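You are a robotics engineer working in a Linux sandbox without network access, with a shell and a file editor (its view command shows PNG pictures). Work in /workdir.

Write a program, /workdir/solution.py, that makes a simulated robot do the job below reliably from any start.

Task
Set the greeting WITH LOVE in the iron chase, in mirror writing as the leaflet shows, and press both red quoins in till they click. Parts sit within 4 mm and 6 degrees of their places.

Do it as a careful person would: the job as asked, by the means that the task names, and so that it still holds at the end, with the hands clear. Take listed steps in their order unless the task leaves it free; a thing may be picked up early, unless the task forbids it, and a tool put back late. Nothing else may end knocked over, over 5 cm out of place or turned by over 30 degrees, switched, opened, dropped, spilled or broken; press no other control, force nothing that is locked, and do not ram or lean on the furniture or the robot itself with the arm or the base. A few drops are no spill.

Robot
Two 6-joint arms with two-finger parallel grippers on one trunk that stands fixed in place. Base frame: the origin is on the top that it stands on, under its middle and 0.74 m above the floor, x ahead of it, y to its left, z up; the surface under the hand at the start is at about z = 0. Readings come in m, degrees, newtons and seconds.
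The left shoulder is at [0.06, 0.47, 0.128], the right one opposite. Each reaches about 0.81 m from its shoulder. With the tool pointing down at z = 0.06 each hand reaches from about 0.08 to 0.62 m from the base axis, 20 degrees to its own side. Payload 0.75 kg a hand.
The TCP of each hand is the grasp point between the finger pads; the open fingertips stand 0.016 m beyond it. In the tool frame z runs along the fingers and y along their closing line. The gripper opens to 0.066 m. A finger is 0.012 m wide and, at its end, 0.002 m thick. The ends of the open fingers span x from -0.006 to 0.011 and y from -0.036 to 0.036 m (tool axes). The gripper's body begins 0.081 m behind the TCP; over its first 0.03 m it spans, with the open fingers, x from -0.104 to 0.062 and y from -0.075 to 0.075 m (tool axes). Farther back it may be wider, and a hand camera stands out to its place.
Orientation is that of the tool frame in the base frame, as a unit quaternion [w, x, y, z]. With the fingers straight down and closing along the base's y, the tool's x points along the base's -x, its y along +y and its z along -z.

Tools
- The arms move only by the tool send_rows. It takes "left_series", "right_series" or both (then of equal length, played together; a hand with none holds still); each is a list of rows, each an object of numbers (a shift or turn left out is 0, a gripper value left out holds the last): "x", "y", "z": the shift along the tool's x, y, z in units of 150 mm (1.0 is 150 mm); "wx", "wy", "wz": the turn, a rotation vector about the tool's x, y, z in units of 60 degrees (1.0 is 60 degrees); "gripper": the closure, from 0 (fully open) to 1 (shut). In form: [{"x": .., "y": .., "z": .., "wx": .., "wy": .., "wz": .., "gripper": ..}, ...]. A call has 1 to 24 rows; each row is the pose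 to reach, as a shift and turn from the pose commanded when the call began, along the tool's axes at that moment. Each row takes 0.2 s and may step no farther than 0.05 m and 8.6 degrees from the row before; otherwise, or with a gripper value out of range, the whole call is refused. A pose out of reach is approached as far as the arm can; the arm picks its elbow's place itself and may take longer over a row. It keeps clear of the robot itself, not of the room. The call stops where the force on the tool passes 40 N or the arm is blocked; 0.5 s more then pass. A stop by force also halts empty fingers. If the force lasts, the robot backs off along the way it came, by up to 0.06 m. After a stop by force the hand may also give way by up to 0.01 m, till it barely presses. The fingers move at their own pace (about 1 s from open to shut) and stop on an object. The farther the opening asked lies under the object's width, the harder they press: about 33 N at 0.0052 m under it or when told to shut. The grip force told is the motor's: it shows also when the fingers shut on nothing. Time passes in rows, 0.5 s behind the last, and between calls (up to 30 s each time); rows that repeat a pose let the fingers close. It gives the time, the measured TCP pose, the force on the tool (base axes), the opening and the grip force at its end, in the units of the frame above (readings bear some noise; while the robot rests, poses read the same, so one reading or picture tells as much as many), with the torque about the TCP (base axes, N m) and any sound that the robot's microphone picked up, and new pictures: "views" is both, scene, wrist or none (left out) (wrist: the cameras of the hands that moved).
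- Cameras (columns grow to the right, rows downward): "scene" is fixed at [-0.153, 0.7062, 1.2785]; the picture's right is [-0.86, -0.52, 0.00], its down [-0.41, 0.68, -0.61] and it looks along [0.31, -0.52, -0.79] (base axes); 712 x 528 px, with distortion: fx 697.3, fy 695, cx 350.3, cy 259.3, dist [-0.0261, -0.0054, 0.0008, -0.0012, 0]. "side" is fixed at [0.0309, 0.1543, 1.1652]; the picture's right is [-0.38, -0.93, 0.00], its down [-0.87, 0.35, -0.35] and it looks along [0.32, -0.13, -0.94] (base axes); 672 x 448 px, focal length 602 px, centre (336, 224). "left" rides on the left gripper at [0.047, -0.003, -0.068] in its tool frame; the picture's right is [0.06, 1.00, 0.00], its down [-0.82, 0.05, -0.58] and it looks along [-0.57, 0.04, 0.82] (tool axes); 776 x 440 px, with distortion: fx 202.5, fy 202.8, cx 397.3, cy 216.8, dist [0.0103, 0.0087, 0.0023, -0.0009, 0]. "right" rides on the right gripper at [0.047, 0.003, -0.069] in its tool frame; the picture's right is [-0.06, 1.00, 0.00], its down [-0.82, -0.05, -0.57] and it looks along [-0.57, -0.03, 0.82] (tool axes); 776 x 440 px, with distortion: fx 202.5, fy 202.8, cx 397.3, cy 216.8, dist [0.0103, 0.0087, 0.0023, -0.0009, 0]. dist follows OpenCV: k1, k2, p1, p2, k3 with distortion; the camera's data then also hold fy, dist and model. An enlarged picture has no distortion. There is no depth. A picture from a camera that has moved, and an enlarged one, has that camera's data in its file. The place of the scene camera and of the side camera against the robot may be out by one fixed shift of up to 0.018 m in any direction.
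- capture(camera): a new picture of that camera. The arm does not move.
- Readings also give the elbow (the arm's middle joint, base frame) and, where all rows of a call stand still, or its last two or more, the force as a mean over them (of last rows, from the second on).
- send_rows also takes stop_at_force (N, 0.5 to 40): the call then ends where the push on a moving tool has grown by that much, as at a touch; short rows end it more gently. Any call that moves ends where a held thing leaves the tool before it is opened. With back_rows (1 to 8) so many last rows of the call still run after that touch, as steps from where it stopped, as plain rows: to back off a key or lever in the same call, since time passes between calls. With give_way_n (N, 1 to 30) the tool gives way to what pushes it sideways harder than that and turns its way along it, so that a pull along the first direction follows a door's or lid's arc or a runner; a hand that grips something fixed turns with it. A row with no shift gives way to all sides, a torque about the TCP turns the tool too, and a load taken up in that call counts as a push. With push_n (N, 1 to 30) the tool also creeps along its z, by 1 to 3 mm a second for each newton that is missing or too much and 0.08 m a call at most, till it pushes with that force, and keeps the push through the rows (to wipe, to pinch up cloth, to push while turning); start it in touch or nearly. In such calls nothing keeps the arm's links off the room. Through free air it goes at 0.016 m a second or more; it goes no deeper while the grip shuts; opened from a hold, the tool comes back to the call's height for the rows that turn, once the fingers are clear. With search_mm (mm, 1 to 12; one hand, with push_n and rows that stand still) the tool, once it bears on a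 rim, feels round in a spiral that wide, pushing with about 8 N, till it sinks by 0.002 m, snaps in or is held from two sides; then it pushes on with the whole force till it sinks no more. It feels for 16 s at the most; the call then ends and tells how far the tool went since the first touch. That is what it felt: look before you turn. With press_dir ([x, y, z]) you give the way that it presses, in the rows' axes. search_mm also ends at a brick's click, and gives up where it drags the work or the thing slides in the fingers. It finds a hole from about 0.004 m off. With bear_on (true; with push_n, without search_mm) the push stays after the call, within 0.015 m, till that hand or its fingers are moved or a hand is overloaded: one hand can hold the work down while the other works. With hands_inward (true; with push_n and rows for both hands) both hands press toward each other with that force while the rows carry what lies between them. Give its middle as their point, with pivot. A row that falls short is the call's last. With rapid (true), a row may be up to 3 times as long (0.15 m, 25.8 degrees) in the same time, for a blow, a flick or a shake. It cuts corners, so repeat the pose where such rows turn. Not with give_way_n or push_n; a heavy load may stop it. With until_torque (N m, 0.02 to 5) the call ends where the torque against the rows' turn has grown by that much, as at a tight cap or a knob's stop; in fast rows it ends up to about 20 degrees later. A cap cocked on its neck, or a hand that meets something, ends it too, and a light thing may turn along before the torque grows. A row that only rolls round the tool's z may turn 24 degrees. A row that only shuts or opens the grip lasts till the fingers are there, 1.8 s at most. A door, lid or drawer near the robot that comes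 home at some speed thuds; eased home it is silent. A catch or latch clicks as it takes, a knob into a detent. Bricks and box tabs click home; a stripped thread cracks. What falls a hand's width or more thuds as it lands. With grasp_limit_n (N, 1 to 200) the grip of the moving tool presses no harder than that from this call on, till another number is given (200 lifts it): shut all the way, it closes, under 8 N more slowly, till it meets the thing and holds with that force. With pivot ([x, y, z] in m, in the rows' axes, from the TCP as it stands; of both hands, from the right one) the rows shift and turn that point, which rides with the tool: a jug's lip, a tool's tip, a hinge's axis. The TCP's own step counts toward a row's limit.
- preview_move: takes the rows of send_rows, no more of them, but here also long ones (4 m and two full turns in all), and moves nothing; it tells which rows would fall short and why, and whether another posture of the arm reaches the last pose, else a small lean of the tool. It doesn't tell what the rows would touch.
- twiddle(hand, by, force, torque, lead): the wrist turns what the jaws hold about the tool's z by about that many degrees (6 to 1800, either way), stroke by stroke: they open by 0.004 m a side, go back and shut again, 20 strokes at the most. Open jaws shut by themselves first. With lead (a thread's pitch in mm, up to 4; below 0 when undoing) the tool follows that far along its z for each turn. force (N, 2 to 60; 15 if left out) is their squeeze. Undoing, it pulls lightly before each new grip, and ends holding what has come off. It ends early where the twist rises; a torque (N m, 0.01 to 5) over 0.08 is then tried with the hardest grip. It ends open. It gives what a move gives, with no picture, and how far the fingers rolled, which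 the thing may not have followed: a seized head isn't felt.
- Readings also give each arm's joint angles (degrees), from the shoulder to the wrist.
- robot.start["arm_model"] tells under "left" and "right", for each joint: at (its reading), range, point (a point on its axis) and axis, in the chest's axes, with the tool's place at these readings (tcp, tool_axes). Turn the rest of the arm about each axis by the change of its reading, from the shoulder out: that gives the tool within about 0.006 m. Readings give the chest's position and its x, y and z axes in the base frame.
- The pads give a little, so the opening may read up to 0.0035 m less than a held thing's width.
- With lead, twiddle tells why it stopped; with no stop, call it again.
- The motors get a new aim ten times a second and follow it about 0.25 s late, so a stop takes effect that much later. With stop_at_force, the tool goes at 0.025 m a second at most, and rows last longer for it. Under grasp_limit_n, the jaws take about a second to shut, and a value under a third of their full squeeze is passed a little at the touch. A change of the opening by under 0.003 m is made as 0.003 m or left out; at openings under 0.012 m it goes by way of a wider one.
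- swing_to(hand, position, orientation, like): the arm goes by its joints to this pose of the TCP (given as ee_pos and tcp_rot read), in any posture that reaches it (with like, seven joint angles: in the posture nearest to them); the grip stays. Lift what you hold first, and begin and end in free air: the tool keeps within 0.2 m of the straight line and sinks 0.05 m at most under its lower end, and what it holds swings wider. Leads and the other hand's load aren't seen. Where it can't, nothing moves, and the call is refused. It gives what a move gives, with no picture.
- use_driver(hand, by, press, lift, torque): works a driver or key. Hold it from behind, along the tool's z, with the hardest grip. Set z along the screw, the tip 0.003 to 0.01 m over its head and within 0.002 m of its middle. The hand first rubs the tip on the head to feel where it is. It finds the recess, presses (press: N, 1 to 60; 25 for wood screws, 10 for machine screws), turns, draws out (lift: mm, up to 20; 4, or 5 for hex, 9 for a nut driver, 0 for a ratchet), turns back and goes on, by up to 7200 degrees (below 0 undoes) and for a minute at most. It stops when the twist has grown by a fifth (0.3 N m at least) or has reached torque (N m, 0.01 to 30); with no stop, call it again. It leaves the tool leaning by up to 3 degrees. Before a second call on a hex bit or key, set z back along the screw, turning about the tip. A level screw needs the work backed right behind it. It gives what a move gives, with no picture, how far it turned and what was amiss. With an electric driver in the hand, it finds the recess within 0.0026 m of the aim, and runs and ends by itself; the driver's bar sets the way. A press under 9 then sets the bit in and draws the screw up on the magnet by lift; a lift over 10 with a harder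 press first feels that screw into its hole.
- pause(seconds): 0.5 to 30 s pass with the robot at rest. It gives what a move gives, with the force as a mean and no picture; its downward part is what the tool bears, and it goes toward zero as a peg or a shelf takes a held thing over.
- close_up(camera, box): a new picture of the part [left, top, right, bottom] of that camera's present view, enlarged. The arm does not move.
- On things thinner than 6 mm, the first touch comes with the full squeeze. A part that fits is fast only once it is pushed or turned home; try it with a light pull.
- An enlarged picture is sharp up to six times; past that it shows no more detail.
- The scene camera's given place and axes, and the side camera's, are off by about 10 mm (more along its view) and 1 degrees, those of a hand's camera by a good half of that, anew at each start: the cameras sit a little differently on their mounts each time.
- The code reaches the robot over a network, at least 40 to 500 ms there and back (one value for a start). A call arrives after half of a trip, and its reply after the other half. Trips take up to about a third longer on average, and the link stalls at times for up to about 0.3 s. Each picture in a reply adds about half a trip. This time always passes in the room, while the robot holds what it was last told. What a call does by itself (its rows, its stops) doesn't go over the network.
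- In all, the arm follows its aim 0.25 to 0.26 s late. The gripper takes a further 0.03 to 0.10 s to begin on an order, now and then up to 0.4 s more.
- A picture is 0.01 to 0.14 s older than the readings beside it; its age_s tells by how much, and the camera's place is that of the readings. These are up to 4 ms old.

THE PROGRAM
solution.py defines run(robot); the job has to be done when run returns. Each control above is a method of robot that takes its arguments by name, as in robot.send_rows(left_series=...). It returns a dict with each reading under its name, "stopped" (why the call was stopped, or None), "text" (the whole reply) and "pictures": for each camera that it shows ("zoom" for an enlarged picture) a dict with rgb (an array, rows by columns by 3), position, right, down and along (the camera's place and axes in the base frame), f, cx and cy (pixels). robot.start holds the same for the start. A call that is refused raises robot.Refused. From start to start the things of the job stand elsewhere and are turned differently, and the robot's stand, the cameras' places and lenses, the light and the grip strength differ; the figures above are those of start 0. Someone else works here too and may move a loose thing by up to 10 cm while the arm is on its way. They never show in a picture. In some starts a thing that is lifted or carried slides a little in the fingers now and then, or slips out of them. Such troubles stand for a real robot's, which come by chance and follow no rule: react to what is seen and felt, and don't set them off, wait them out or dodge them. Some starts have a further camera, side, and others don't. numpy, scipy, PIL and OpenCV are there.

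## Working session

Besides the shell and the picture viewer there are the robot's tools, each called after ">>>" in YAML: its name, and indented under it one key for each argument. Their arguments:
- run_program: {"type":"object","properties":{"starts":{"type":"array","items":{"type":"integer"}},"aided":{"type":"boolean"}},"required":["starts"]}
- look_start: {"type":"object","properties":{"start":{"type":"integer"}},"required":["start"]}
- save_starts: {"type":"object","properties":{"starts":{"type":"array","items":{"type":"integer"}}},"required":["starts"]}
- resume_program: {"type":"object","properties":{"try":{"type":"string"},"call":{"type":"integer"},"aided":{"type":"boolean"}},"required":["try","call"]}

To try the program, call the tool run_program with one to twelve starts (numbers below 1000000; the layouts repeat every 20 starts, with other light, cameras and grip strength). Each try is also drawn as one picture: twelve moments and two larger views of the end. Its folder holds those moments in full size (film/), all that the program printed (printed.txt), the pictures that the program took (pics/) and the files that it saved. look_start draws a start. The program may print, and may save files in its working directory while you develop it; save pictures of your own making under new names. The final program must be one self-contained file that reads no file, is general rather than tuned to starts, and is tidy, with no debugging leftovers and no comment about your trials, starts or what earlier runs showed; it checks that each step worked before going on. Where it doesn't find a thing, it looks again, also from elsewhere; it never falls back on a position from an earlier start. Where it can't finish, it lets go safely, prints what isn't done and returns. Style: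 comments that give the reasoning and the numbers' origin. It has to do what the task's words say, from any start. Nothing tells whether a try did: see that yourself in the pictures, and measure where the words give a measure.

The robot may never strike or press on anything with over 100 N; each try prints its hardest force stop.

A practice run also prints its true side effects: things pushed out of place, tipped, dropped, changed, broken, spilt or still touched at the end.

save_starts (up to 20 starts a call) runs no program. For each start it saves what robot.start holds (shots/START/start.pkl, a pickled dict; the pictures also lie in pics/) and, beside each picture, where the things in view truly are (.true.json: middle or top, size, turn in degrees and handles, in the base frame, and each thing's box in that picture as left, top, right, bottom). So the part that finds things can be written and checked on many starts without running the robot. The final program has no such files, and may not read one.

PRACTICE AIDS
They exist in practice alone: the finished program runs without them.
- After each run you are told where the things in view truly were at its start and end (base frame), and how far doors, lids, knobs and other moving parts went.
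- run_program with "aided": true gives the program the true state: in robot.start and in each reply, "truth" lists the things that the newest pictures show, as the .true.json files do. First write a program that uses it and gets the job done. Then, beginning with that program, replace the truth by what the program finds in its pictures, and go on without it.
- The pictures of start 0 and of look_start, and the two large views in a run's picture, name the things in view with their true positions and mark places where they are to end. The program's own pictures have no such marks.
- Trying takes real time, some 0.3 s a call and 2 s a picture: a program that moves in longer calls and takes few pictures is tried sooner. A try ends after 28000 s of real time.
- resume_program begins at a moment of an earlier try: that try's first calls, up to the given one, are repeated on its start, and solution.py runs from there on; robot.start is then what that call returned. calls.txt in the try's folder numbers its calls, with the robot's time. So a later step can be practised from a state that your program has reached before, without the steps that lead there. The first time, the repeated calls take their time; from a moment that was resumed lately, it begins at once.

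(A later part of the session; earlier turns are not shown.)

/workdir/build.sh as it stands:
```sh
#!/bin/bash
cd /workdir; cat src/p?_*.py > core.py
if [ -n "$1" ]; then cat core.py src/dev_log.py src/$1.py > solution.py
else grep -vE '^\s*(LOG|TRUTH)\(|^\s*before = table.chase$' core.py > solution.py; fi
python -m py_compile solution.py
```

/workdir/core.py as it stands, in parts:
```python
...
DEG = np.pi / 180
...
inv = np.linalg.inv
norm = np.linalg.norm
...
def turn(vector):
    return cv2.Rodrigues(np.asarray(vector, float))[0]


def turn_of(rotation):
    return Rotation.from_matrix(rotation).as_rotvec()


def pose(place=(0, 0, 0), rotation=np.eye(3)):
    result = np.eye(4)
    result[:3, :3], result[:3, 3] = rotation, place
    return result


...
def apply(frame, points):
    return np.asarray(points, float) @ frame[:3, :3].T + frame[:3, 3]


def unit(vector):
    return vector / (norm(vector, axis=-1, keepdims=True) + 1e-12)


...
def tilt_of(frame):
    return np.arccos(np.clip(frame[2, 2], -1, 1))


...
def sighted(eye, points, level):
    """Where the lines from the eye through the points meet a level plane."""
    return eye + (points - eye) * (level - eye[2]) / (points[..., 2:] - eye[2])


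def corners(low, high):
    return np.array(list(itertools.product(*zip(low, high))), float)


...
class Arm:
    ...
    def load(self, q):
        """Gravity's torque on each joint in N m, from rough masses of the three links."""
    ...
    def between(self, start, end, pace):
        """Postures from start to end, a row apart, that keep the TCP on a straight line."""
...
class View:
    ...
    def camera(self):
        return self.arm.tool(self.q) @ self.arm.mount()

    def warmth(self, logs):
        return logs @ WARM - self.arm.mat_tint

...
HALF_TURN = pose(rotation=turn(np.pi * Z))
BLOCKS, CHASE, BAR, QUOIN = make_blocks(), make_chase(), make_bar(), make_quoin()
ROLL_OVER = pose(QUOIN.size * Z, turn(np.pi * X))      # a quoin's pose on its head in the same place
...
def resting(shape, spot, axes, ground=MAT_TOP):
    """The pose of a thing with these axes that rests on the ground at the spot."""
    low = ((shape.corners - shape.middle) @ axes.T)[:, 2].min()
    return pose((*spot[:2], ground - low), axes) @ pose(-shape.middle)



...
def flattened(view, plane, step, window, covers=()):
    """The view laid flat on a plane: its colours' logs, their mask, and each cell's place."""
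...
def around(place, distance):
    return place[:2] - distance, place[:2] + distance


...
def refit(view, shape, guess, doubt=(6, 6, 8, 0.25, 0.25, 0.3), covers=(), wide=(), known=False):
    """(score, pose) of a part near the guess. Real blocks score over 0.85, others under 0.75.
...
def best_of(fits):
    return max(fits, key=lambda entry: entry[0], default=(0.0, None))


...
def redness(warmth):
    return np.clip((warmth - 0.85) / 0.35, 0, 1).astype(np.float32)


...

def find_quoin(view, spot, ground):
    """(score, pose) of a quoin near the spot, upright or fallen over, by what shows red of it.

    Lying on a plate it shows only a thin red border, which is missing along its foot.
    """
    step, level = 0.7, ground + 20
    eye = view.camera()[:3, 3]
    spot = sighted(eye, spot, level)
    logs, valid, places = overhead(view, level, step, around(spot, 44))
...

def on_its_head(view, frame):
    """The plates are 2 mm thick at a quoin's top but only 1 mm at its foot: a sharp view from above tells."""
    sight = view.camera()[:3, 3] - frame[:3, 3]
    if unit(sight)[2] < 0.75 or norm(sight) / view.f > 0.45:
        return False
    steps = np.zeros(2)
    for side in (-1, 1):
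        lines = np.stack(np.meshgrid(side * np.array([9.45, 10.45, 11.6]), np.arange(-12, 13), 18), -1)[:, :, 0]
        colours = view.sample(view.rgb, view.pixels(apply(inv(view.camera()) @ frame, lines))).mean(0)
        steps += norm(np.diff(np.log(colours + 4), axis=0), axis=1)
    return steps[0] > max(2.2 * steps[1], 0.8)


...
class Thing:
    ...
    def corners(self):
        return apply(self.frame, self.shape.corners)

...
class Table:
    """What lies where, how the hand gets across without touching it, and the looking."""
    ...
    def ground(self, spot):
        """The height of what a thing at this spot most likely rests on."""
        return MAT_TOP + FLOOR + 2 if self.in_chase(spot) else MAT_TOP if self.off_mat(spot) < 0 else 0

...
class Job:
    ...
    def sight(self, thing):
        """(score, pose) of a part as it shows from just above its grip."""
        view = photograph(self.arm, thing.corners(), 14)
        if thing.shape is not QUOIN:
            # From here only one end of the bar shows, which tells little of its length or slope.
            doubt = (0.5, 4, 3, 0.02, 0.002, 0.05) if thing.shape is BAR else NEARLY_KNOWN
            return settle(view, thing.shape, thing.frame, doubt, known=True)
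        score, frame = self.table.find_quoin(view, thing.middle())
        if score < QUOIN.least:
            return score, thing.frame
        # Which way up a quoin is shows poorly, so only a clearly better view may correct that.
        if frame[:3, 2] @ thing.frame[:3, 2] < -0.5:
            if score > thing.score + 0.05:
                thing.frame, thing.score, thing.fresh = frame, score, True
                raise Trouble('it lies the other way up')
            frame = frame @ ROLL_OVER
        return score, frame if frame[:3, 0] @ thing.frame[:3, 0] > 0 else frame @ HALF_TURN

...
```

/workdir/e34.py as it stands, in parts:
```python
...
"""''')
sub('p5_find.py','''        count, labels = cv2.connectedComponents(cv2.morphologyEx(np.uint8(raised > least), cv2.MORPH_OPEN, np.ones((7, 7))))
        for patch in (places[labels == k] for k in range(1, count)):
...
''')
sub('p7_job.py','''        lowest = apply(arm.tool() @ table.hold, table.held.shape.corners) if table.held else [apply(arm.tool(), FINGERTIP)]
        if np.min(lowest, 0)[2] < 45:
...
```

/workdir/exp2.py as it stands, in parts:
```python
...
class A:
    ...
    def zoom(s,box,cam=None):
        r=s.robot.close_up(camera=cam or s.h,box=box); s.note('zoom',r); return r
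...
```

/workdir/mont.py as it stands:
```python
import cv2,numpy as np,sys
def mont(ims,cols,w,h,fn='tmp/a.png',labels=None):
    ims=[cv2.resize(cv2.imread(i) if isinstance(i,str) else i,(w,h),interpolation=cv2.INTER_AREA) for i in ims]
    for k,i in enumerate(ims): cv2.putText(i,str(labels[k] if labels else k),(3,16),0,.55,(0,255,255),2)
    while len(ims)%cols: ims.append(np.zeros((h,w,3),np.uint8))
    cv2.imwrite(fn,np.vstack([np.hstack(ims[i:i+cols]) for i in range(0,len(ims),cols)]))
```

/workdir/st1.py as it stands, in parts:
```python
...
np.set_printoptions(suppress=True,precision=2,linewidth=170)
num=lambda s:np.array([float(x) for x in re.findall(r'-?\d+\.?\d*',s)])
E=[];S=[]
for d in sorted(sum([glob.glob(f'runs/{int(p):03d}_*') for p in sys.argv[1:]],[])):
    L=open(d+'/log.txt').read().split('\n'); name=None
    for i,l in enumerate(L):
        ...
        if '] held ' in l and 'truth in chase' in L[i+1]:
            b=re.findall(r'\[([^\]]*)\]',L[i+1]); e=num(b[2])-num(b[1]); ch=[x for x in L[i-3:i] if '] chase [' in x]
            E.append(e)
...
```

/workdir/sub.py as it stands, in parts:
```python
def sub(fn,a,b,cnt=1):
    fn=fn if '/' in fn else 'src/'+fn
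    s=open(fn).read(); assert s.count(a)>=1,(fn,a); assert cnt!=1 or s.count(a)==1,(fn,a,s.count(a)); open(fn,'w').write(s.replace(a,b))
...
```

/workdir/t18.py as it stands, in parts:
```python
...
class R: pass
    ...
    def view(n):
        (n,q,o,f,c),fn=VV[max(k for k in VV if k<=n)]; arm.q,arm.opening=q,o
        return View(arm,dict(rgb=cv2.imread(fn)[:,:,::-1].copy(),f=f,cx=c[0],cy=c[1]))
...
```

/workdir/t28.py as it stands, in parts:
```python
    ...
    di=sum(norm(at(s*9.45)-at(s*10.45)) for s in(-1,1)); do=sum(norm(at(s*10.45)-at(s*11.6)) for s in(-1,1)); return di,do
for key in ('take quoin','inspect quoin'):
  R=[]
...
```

View /workdir/tmp/a.png

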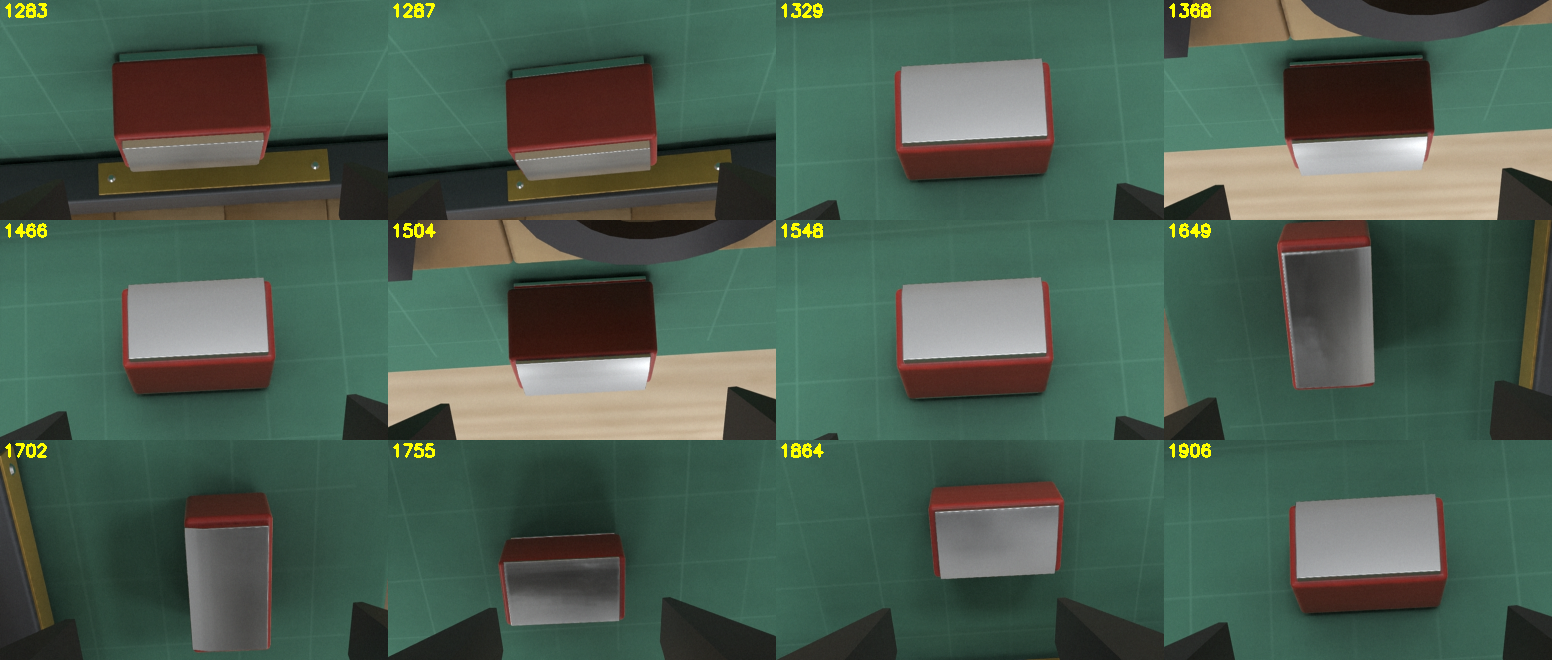

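```bash
cd /workdir; cp -r src tmp/src_033; cp core.py core_old.py; cat > e35.py <<'E'
from sub import *
between('p5_find.py','def find_quoin(','def on_its_head','''def match_quoin(view, frames):
    """(score, pose): the best of these poses of a quoin, each shifted across the line of sight.

    It goes by what shows red. Lying on a plate, that is a thin border, missing along its foot.
    """
    step, half = 0.7, 42        # mm a cell; cells from the middle that hold a quoin however it lies
    eye, middle = view.camera()[:3, 3], apply(frames[0], QUOIN.middle)
    sight = unit(eye - middle)
    plane = pose(middle, turn(unit(np.cross(Z, sight)) * np.arccos(sight[2])))
    logs, valid, places = flattened(view, plane, step, around(0 * Z, 44))
    seen = redness(view.warmth(logs)) * valid
    body = corners((-9, -16.5, 0), (9, 16.5, 19))
    plate = np.array([(x, y, z) for x, z in ((9, 0), (9, 18), (11, 18), (11, 4)) for y in (-15, 15)], float)

    def paint(canvas, points, value):
        cells = (sighted(apply(inv(plane), eye), apply(inv(plane), points), 0)[:, :2] / step + half) * 8
        cv2.fillConvexPoly(canvas, cv2.convexHull(np.round(cells).astype(np.int32)), value, cv2.LINE_AA, 3)

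    matches = []
    for frame in frames:
        red, whole = np.zeros((2, 2 * half + 1, 2 * half + 1), np.uint8)
        paint(red, apply(frame, body), 255)
        paint(whole, apply(frame, QUOIN.corners), 1)
        for side in (-1, 1):
            if apply(inv(frame), eye)[0] * side > 9:
                paint(red, apply(frame, plate * (side, 1, 1)), 0)
        red = cv2.GaussianBlur(np.float32(red), (0, 0), 0.8)
        whole = cv2.dilate(whole, np.ones((11, 11), np.uint8)).astype(np.float32)
        energy = cv2.matchTemplate(seen ** 2, whole, cv2.TM_CCORR) + 1
        score = cv2.matchTemplate(seen, red / norm(red), cv2.TM_CCORR) / np.sqrt(energy)
        row, column = np.unravel_index(score.argmax(), score.shape)
        matches.append((score.max(), pose(places[row + half, column + half] - middle) @ frame))
    return best_of(matches)


def find_quoin(view, spot, ground):
    """(score, pose) of a quoin that rests near the spot, upright or fallen over."""
    eye = view.camera()[:3, 3]

    def rested(axes, spot):
        level = apply(resting(QUOIN, spot, axes, ground), QUOIN.middle)[2]
        return resting(QUOIN, sighted(eye, spot, level), axes, ground)

    score, frame = match_quoin(view, [rested(turn(yaw * DEG * Z) @ turn(attitude * DEG), spot)
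                                      for attitude, sweep in ((0 * X, 180), (90 * X, 360), (90 * Y, 360))
                                      for yaw in range(0, sweep, 6)])
    frame = rested(frame[:3, :3], apply(frame, QUOIN.middle))
    if score > QUOIN.least and tilt_of(frame) < 45 * DEG:
        frame = refit(view, QUOIN, frame, (4, 4, 3, 0.01, 0.01, 0.2))[1]     # its tilt shows too little
        if on_its_head(view, frame):
            return score + 0.15, frame @ ROLL_OVER      # scored up, so that no slanting view overrules it
    return score, frame


''')
sub('p7_job.py','''        score, frame = self.table.find_quoin(view, thing.middle())
''','''        if unit(view.camera()[:3, 3] - thing.middle())[2] < 0.7:
            # From under 45 degrees, neither its distance nor its way up can be judged.
            middle = pose(thing.middle())
            return match_quoin(view, [middle @ pose(rotation=turn(yaw * DEG * Z)) @ inv(middle) @ thing.frame
                                      for yaw in (0, 3, -3, 6, -6)])
        score, frame = self.table.find_quoin(view, thing.middle())
''')
E
python3 e35.py; ./build.sh dev_a; cat > t35.py <<'E'
from off import *
import core_old as O,re
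num=lambda s:np.array([float(x) for x in re.findall(r'-?\d+\.?\d*',s)])
for d in sys.argv[1:]:
    arm,V,D=load(d); L=open(d+'/log.txt').read().split('\n'); T=Table(arm); T.chase=D['chase']; T.mat=D['mat']; spot=None
    for i,l in enumerate(L):
        if 'inspect quoin' in l: spot=num(re.findall(r'\[([^\]]*)\]',l)[1]); kind='insp'
        elif 'take quoin' in l:
            kind='take'
            if 'mine' in L[i+1]: spot=apply(T.chase,num(re.findall(r'\[([^\]]*)\]',L[i+1])[2]))
            else: continue
        else: continue
        n=int(l[1:l.index(']')]); v=V[n]; g=T.ground(spot)
        a,b=O.find_quoin(v,spot,g),find_quoin(v,spot,g); m=[apply(x[1],QUOIN.middle) for x in (a,b)]
        rel=inv(a[1])@b[1]
        if rel[0,0]<0 and rel[2,2]>0: rel=rel@HALF_TURN
        print(d[5:],n,kind,'el %.2f'%unit(v.camera()[:3,3]-spot)[2],'old %.2f %d new %.2f %d'%(a[0],tilt_of(a[1])/DEG,b[0],tilt_of(b[1])/DEG),m[1]-m[0],round(norm(turn_of(rel[:3,:3]))/DEG))
E
python3 t35.py runs/029_start9 runs/032_start4[47] runs/032_start5[09] runs/031_start46 runs/031_start45
```

```text
029_start9 1105 insp el 1.00 old 0.98 0 new 0.98 0 [ 0.    0.   -0.02] 0
029_start9 1109 take el 0.96 old 0.98 0 new 0.98 0 [ 0.   -0.01  0.02] 0
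029_start9 1153 insp el 1.00 old 1.13 179 new 1.13 179 [-0.   -0.    0.07] 0
029_start9 1187 take el 0.96 old 1.13 179 new 1.13 179 [-0.   -0.01 -0.01] 0
029_start9 1242 take el 0.97 old 0.71 90 new 0.72 90 [-0.05 -0.15  0.  ] 0
029_start9 1268 take el 0.96 old 0.99 0 new 0.99 0 [-0.    0.   -0.01] 0
032_start44 917 insp el 1.00 old 0.98 0 new 0.98 0 [ 0.01 -0.01 -0.02] 0
032_start44 993 take el 1.00 old 0.98 0 new 0.98 0 [-0.   -0.   -0.01] 0
032_start44 1029 take el 0.97 old 0.98 0 new 0.98 0 [-0.01  0.01 -0.03] 0Traceback (most recent call last):
  File "/workdir/t35.py", line 14, in <module>
    a,b=O.find_quoin(v,spot,g),find_quoin(v,spot,g); m=[apply(x[1],QUOIN.middle) for x in (a,b)]
                                                        ~~~~~^^^^^^^^^^^^^^^^^^^
  File "/workdir/core.py", line 59, in apply
    return np.asarray(points, float) @ frame[:3, :3].T + frame[:3, 3]
                                       ~~~~~^^^^^^^^
TypeError: 'NoneType' object is not subscriptable
```

```bash
cd /workdir; sed -i 's/a,b=O.find_quoin(v,spot,g),find_quoin(v,spot,g); m=/a,b=O.find_quoin(v,spot,g),find_quoin(v,spot,g)\n        if a[1] is None: print(n,"none",b[0]); continue\n        m=/' t35.py; python3 t35.py runs/032_start4[47] runs/032_start5[09] runs/031_start46 runs/031_start45 | cut -c5-
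```

```text
start44 917 insp el 1.00 old 0.98 0 new 0.98 0 [ 0.01 -0.01 -0.02] 0
start44 993 take el 1.00 old 0.98 0 new 0.98 0 [-0.   -0.   -0.01] 0
start44 1029 take el 0.97 old 0.98 0 new 0.98 0 [-0.01  0.01 -0.03] 0
 none 0.0
start44 1065 insp el 1.00 old 0.96 0 new 0.96 0 [ 0.01 -0.01 -0.  ] 0
start44 1070 take el 0.96 old 0.98 0 new 0.98 0 [ 0. -0.  0.] 0
start44 1122 insp el 1.00 old 0.64 90 new 0.69 90 [0.  0.8 0. ] 0
start44 1138 insp el 1.00 old 0.60 90 new 0.62 90 [0.08 0.21 0.  ] 0
start44 1217 insp el 1.00 old 0.60 90 new 0.60 90 [-0.04  0.07  0.  ] 0
start44 1222 insp el 1.00 old 0.62 90 new 0.65 90 [ 0.04 -0.34  0.  ] 0
start44 1240 insp el 1.00 old 0.63 90 new 0.65 90 [ 0.03  0.18 -0.  ] 0
start44 1283 insp el 1.00 old 0.61 90 new 0.62 90 [-0.    0.14  0.  ] 0
start44 1363 insp el 1.00 old 0.60 90 new 0.62 90 [0.02 0.19 0.  ] 0
start44 1368 insp el 1.00 old 0.62 90 new 0.64 90 [-0.63  1.77  0.  ] 0
start44 1412 take el 0.49 old 0.85 90 new 0.94 90 [-1.34  7.09  0.  ] 168
start44 1438 take el 0.97 old 0.98 0 new 0.98 0 [-0.  0. -0.] 0
start47 979 insp el 1.00 old 0.97 0 new 0.98 0 [-0. -0.  0.] 0
start47 983 insp el 1.00 old 0.97 0 new 0.97 0 [0. 0. 0.] 0
start47 988 take el 0.95 old 0.98 0 new 0.98 0 [ 0.  0. -0.] 0
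start47 1044 insp el 1.00 old 0.76 90 new 0.77 90 [0.04 0.02 0.  ] 0
start47 1263 take el 0.98 old 0.75 90 new 0.73 90 [-0.04  0.38  0.  ] 0
start47 1324 insp el 1.00 old 0.77 90 new 0.75 90 [0.54 0.7  0.  ] 0
start47 1413 insp el 1.00 old 0.74 90 new 0.77 90 [-0.27 -0.1   0.  ] 0
start47 1447 take el 0.89 old 0.95 90 new 0.95 90 [ 0.63 -0.04  0.  ] 0
start47 1473 take el 0.95 old 0.98 0 new 0.99 0 [ 0. -0. -0.] 0
start50 1064 insp el 1.00 old 0.98 0 new 0.98 0 [ 0.    0.01 -0.05] 0
start50 1068 take el 0.95 old 0.98 0 new 0.98 0 [ 0.  0. -0.] 0
start50 1120 insp el 1.00 old 0.97 0 new 0.97 0 [ 0.    0.   -0.03] 0
start50 1126 take el 1.00 old 0.97 0 new 0.97 0 [-0.  0.  0.] 0
start59 1070 insp el 1.00 old 0.97 0 new 0.97 0 [0. 0. 0.] 0
start59 1102 take el 0.94 old 0.98 0 new 0.98 0 [-0.  0. -0.] 0
start59 1133 take el 0.94 old 0.98 0 new 0.98 0 [ 0.   -0.    0.01] 0
start59 1212 insp el 1.00 old 0.98 0 new 0.98 0 [ 0.   -0.   -0.03] 0
start59 1216 take el 0.94 old 0.98 0 new 0.98 0 [0.02 0.01 0.05] 0
start46 575 insp el 1.00 old 0.97 0 new 0.97 0 [ 0.   -0.   -0.02] 0
start46 609 take el 0.94 old 0.98 0 new 0.98 0 [0.   0.   0.01] 0
start46 664 insp el 1.00 old 0.97 0 new 0.97 0 [-0.    0.01  0.04] 0
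start46 700 take el 0.95 old 0.99 0 new 0.99 0 [ 0.  0. -0.] 0
start46 728 take el 0.95 old 0.98 0 new 0.98 0 [ 0.    0.   -0.01] 0
start46 773 insp el 1.00 old 0.98 0 new 0.97 0 [-0.   -0.   -0.01] 0
start46 777 take el 0.95 old 0.98 0 new 0.98 0 [ 0.01 -0.01 -0.02] 0
start46 800 insp el 1.00 old 0.28 90 new 0.24 90 [0.56 0.41 0.  ] 6
start46 805 insp el 1.00 old 0.23 90 new 0.21 90 [-0.6  -0.68  0.  ] 0
start46 818 insp el 1.00 old 0.65 90 new 0.63 90 [-0.1 -0.3  0. ] 0
start46 857 take el 0.98 old 0.67 90 new 0.69 90 [0.24 0.29 0.  ] 0
start46 887 take el 0.94 old 0.98 0 new 0.98 0 [ 0.01 -0.    0.01] 0
start45 572 insp el 1.00 old 0.87 90 new 0.86 90 [0.24 0.29 0.  ] 156
start45 577 insp el 1.00 old 0.85 90 new 0.84 90 [-0.18  0.43  0.  ] 0
start45 1335 insp el 1.00 old 0.98 0 new 0.98 0 [0.01 0.01 0.09] 0
start45 1453 take el 1.00 old 0.98 0 new 0.98 0 [-0.   -0.   -0.01] 0
start45 1486 take el 0.94 old 0.98 0 new 0.98 0 [-0.02  0.   -0.04] 0
start45 1530 insp el 1.00 old 0.96 0 new 0.97 0 [-0.   -0.   -0.04] 0
start45 1538 take el 0.94 old 0.98 0 new 0.98 0 [ 0.   -0.    0.01] 0
```

```bash
cd /workdir; cat src/dev_r.py; grep -n "close_up" runs/033_start67/calls.txt | awk -F: '$1>520 && $1<860' | cut -d: -f2 | tr '\n' ';' | sed 's/ s close_up//g'; python3 - <<'E'
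from off import *
d='runs/033_start67'; fs=sorted(glob.glob(d+'/pics/*zoom.png'),key=lambda f:int(f.split('/')[-1].split('_')[0]))
N=[int(f.split('/')[-1].split('_')[0]) for f in fs]
S=[(n,f) for n,f in zip(N,fs) if 560<n<960 and json.load(open(f[:-4]+'.json'))['f']>440]
mont([f for n,f in S][:12],4,388,220,labels=[n for n,f in S])
E
```

```text
def run(robot):
    st=robot.start
    if 'right' not in st.get('pictures',{}):
        r=robot.capture(camera='right'); p=r['pictures']['right']; w,x,y,z=st['right_tcp_rot']; m=st['arm_model']['right']
        now=pose(np.array(st['right_ee_pos'])*1000,Rotation.from_quat([x,y,z,w]).as_matrix())
        c=pose(np.array(m['tcp'])*1000+np.array(st['chest position'])*1000,squared_up(m['tool_axes']))@inv(now)@camera_pose(p)
        st['pictures']={'right':dict(p,position=c[:3,3]/1000,right=c[:3,0],down=c[:3,1],along=c[:3,2])}
    job=Job(Spy(robot)); job.park_left=lambda:0
    try:
        job.work(); print('DONE', _S['n'], 'troubles', _S.get('tr',0), [s.shape.name for s in job.amiss])
    except Exception: LOG(traceback.format_exc()); print(traceback.format_exc()[-100:])
    DUMP(job)
529 726.1;530 726.4;542 746.8;546 750.3;550 754.2;571 794.2;575 798.9;579 802.8;731 908.0;753 935.8;757 939.7;782 953.3;787 961.3;792 965.3;796 969.2;820 982.5;825 990.6;829 994.0;833 996.7;837 999.2;841 1003.8;845 1006.5;849 1009.6;853 1021.5;857 1023.6;
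```

View /workdir/tmp/a.png

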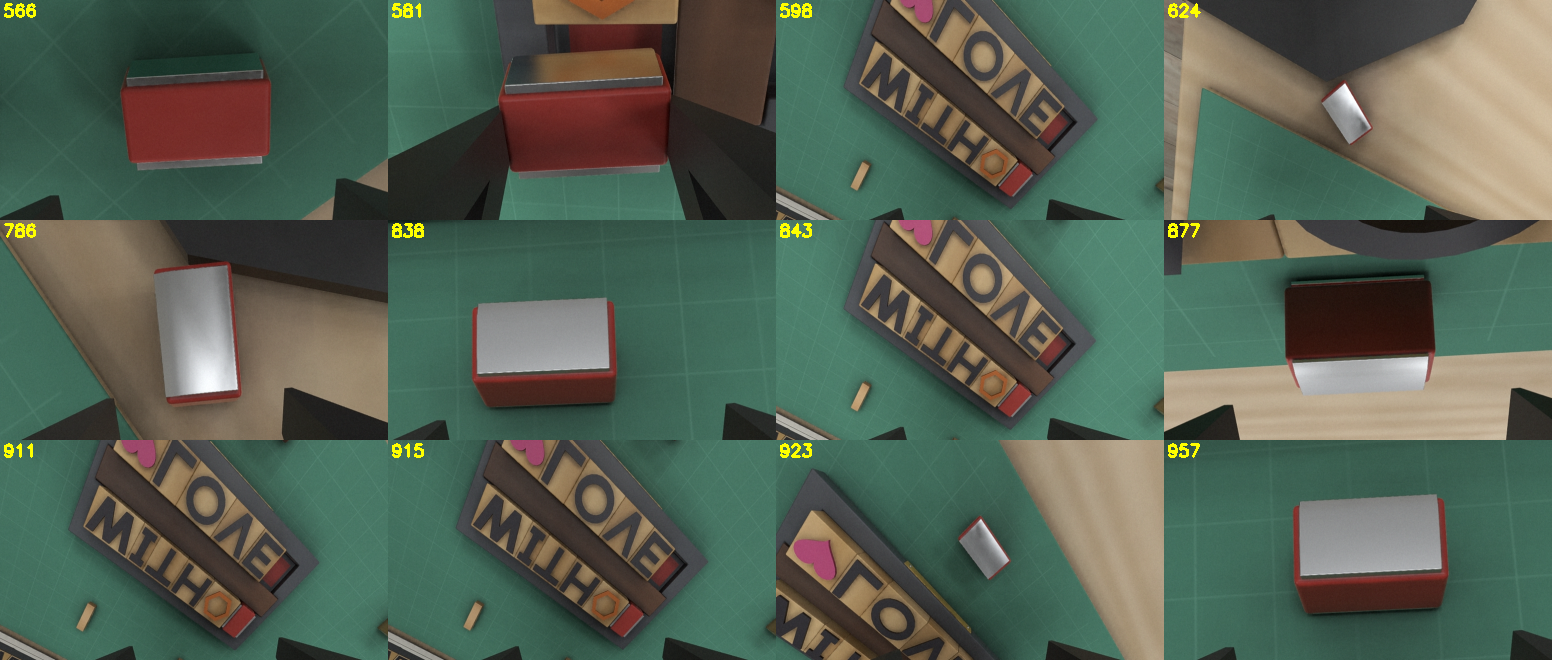

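```bash
cd /workdir && ls && cat build.sh && wc -l src/*.py && md5sum solution.py tmp/final_a.py
```

```text
__pycache__
build.sh
core.py
core_old.py
e31.py
e32.py
e33.py
e34.py
e35.py
exp2.py
exp_base.py
fit1.py
fit2.py
fit3.py
g1.py
g2.py
id1.py
id2.py
lab.py
log.txt
mont.py
off.py
pics
plot.py
ref.py
replay.py
runs
shots
show.py
solution.py
src
st1.py
start0
sub.py
summ.py
t1.py
t10.py
t11.py
t12.py
t13.py
t14.py
t15.py
t16.py
t17.py
t18.py
t19.py
t2.py
t20.py
t21.py
t22.py
t23.py
t24.py
t25.py
t26.py
t27.py
t28.py
t29.py
t3.py
t30.py
t31.py
t32.py
t33.py
t34.py
t35.py
t4.py
t5.py
t6.py
t7.py
t8.py
t9.py
tmp
tr.sh
#!/bin/bash
cd /workdir; cat src/p?_*.py > core.py
if [ -n "$1" ]; then cat core.py src/dev_log.py src/$1.py > solution.py
else grep -vE '^\s*(LOG|TRUTH)\(|^\s*before = table.chase$' core.py > solution.py; fi
python -m py_compile solution.py
     6 src/dev_a.py
    28 src/dev_b.py
    26 src/dev_c.py
    17 src/dev_d.py
    32 src/dev_data.py
    20 src/dev_e.py
    43 src/dev_log.py
    17 src/dev_map.py
    12 src/dev_r.py
   102 src/p1_geo.py
   263 src/p2_arm.py
    93 src/p3_view.py
   171 src/p4_shapes.py
   399 src/p5_find.py
   515 src/p6_table.py
   597 src/p7_job.py
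  2341 total
d7da032e04508f9a5b9b51fcf426f7af  solution.py
52f39c26e5d0f3ba70f01ba36bba23c4  tmp/final_a.py
```

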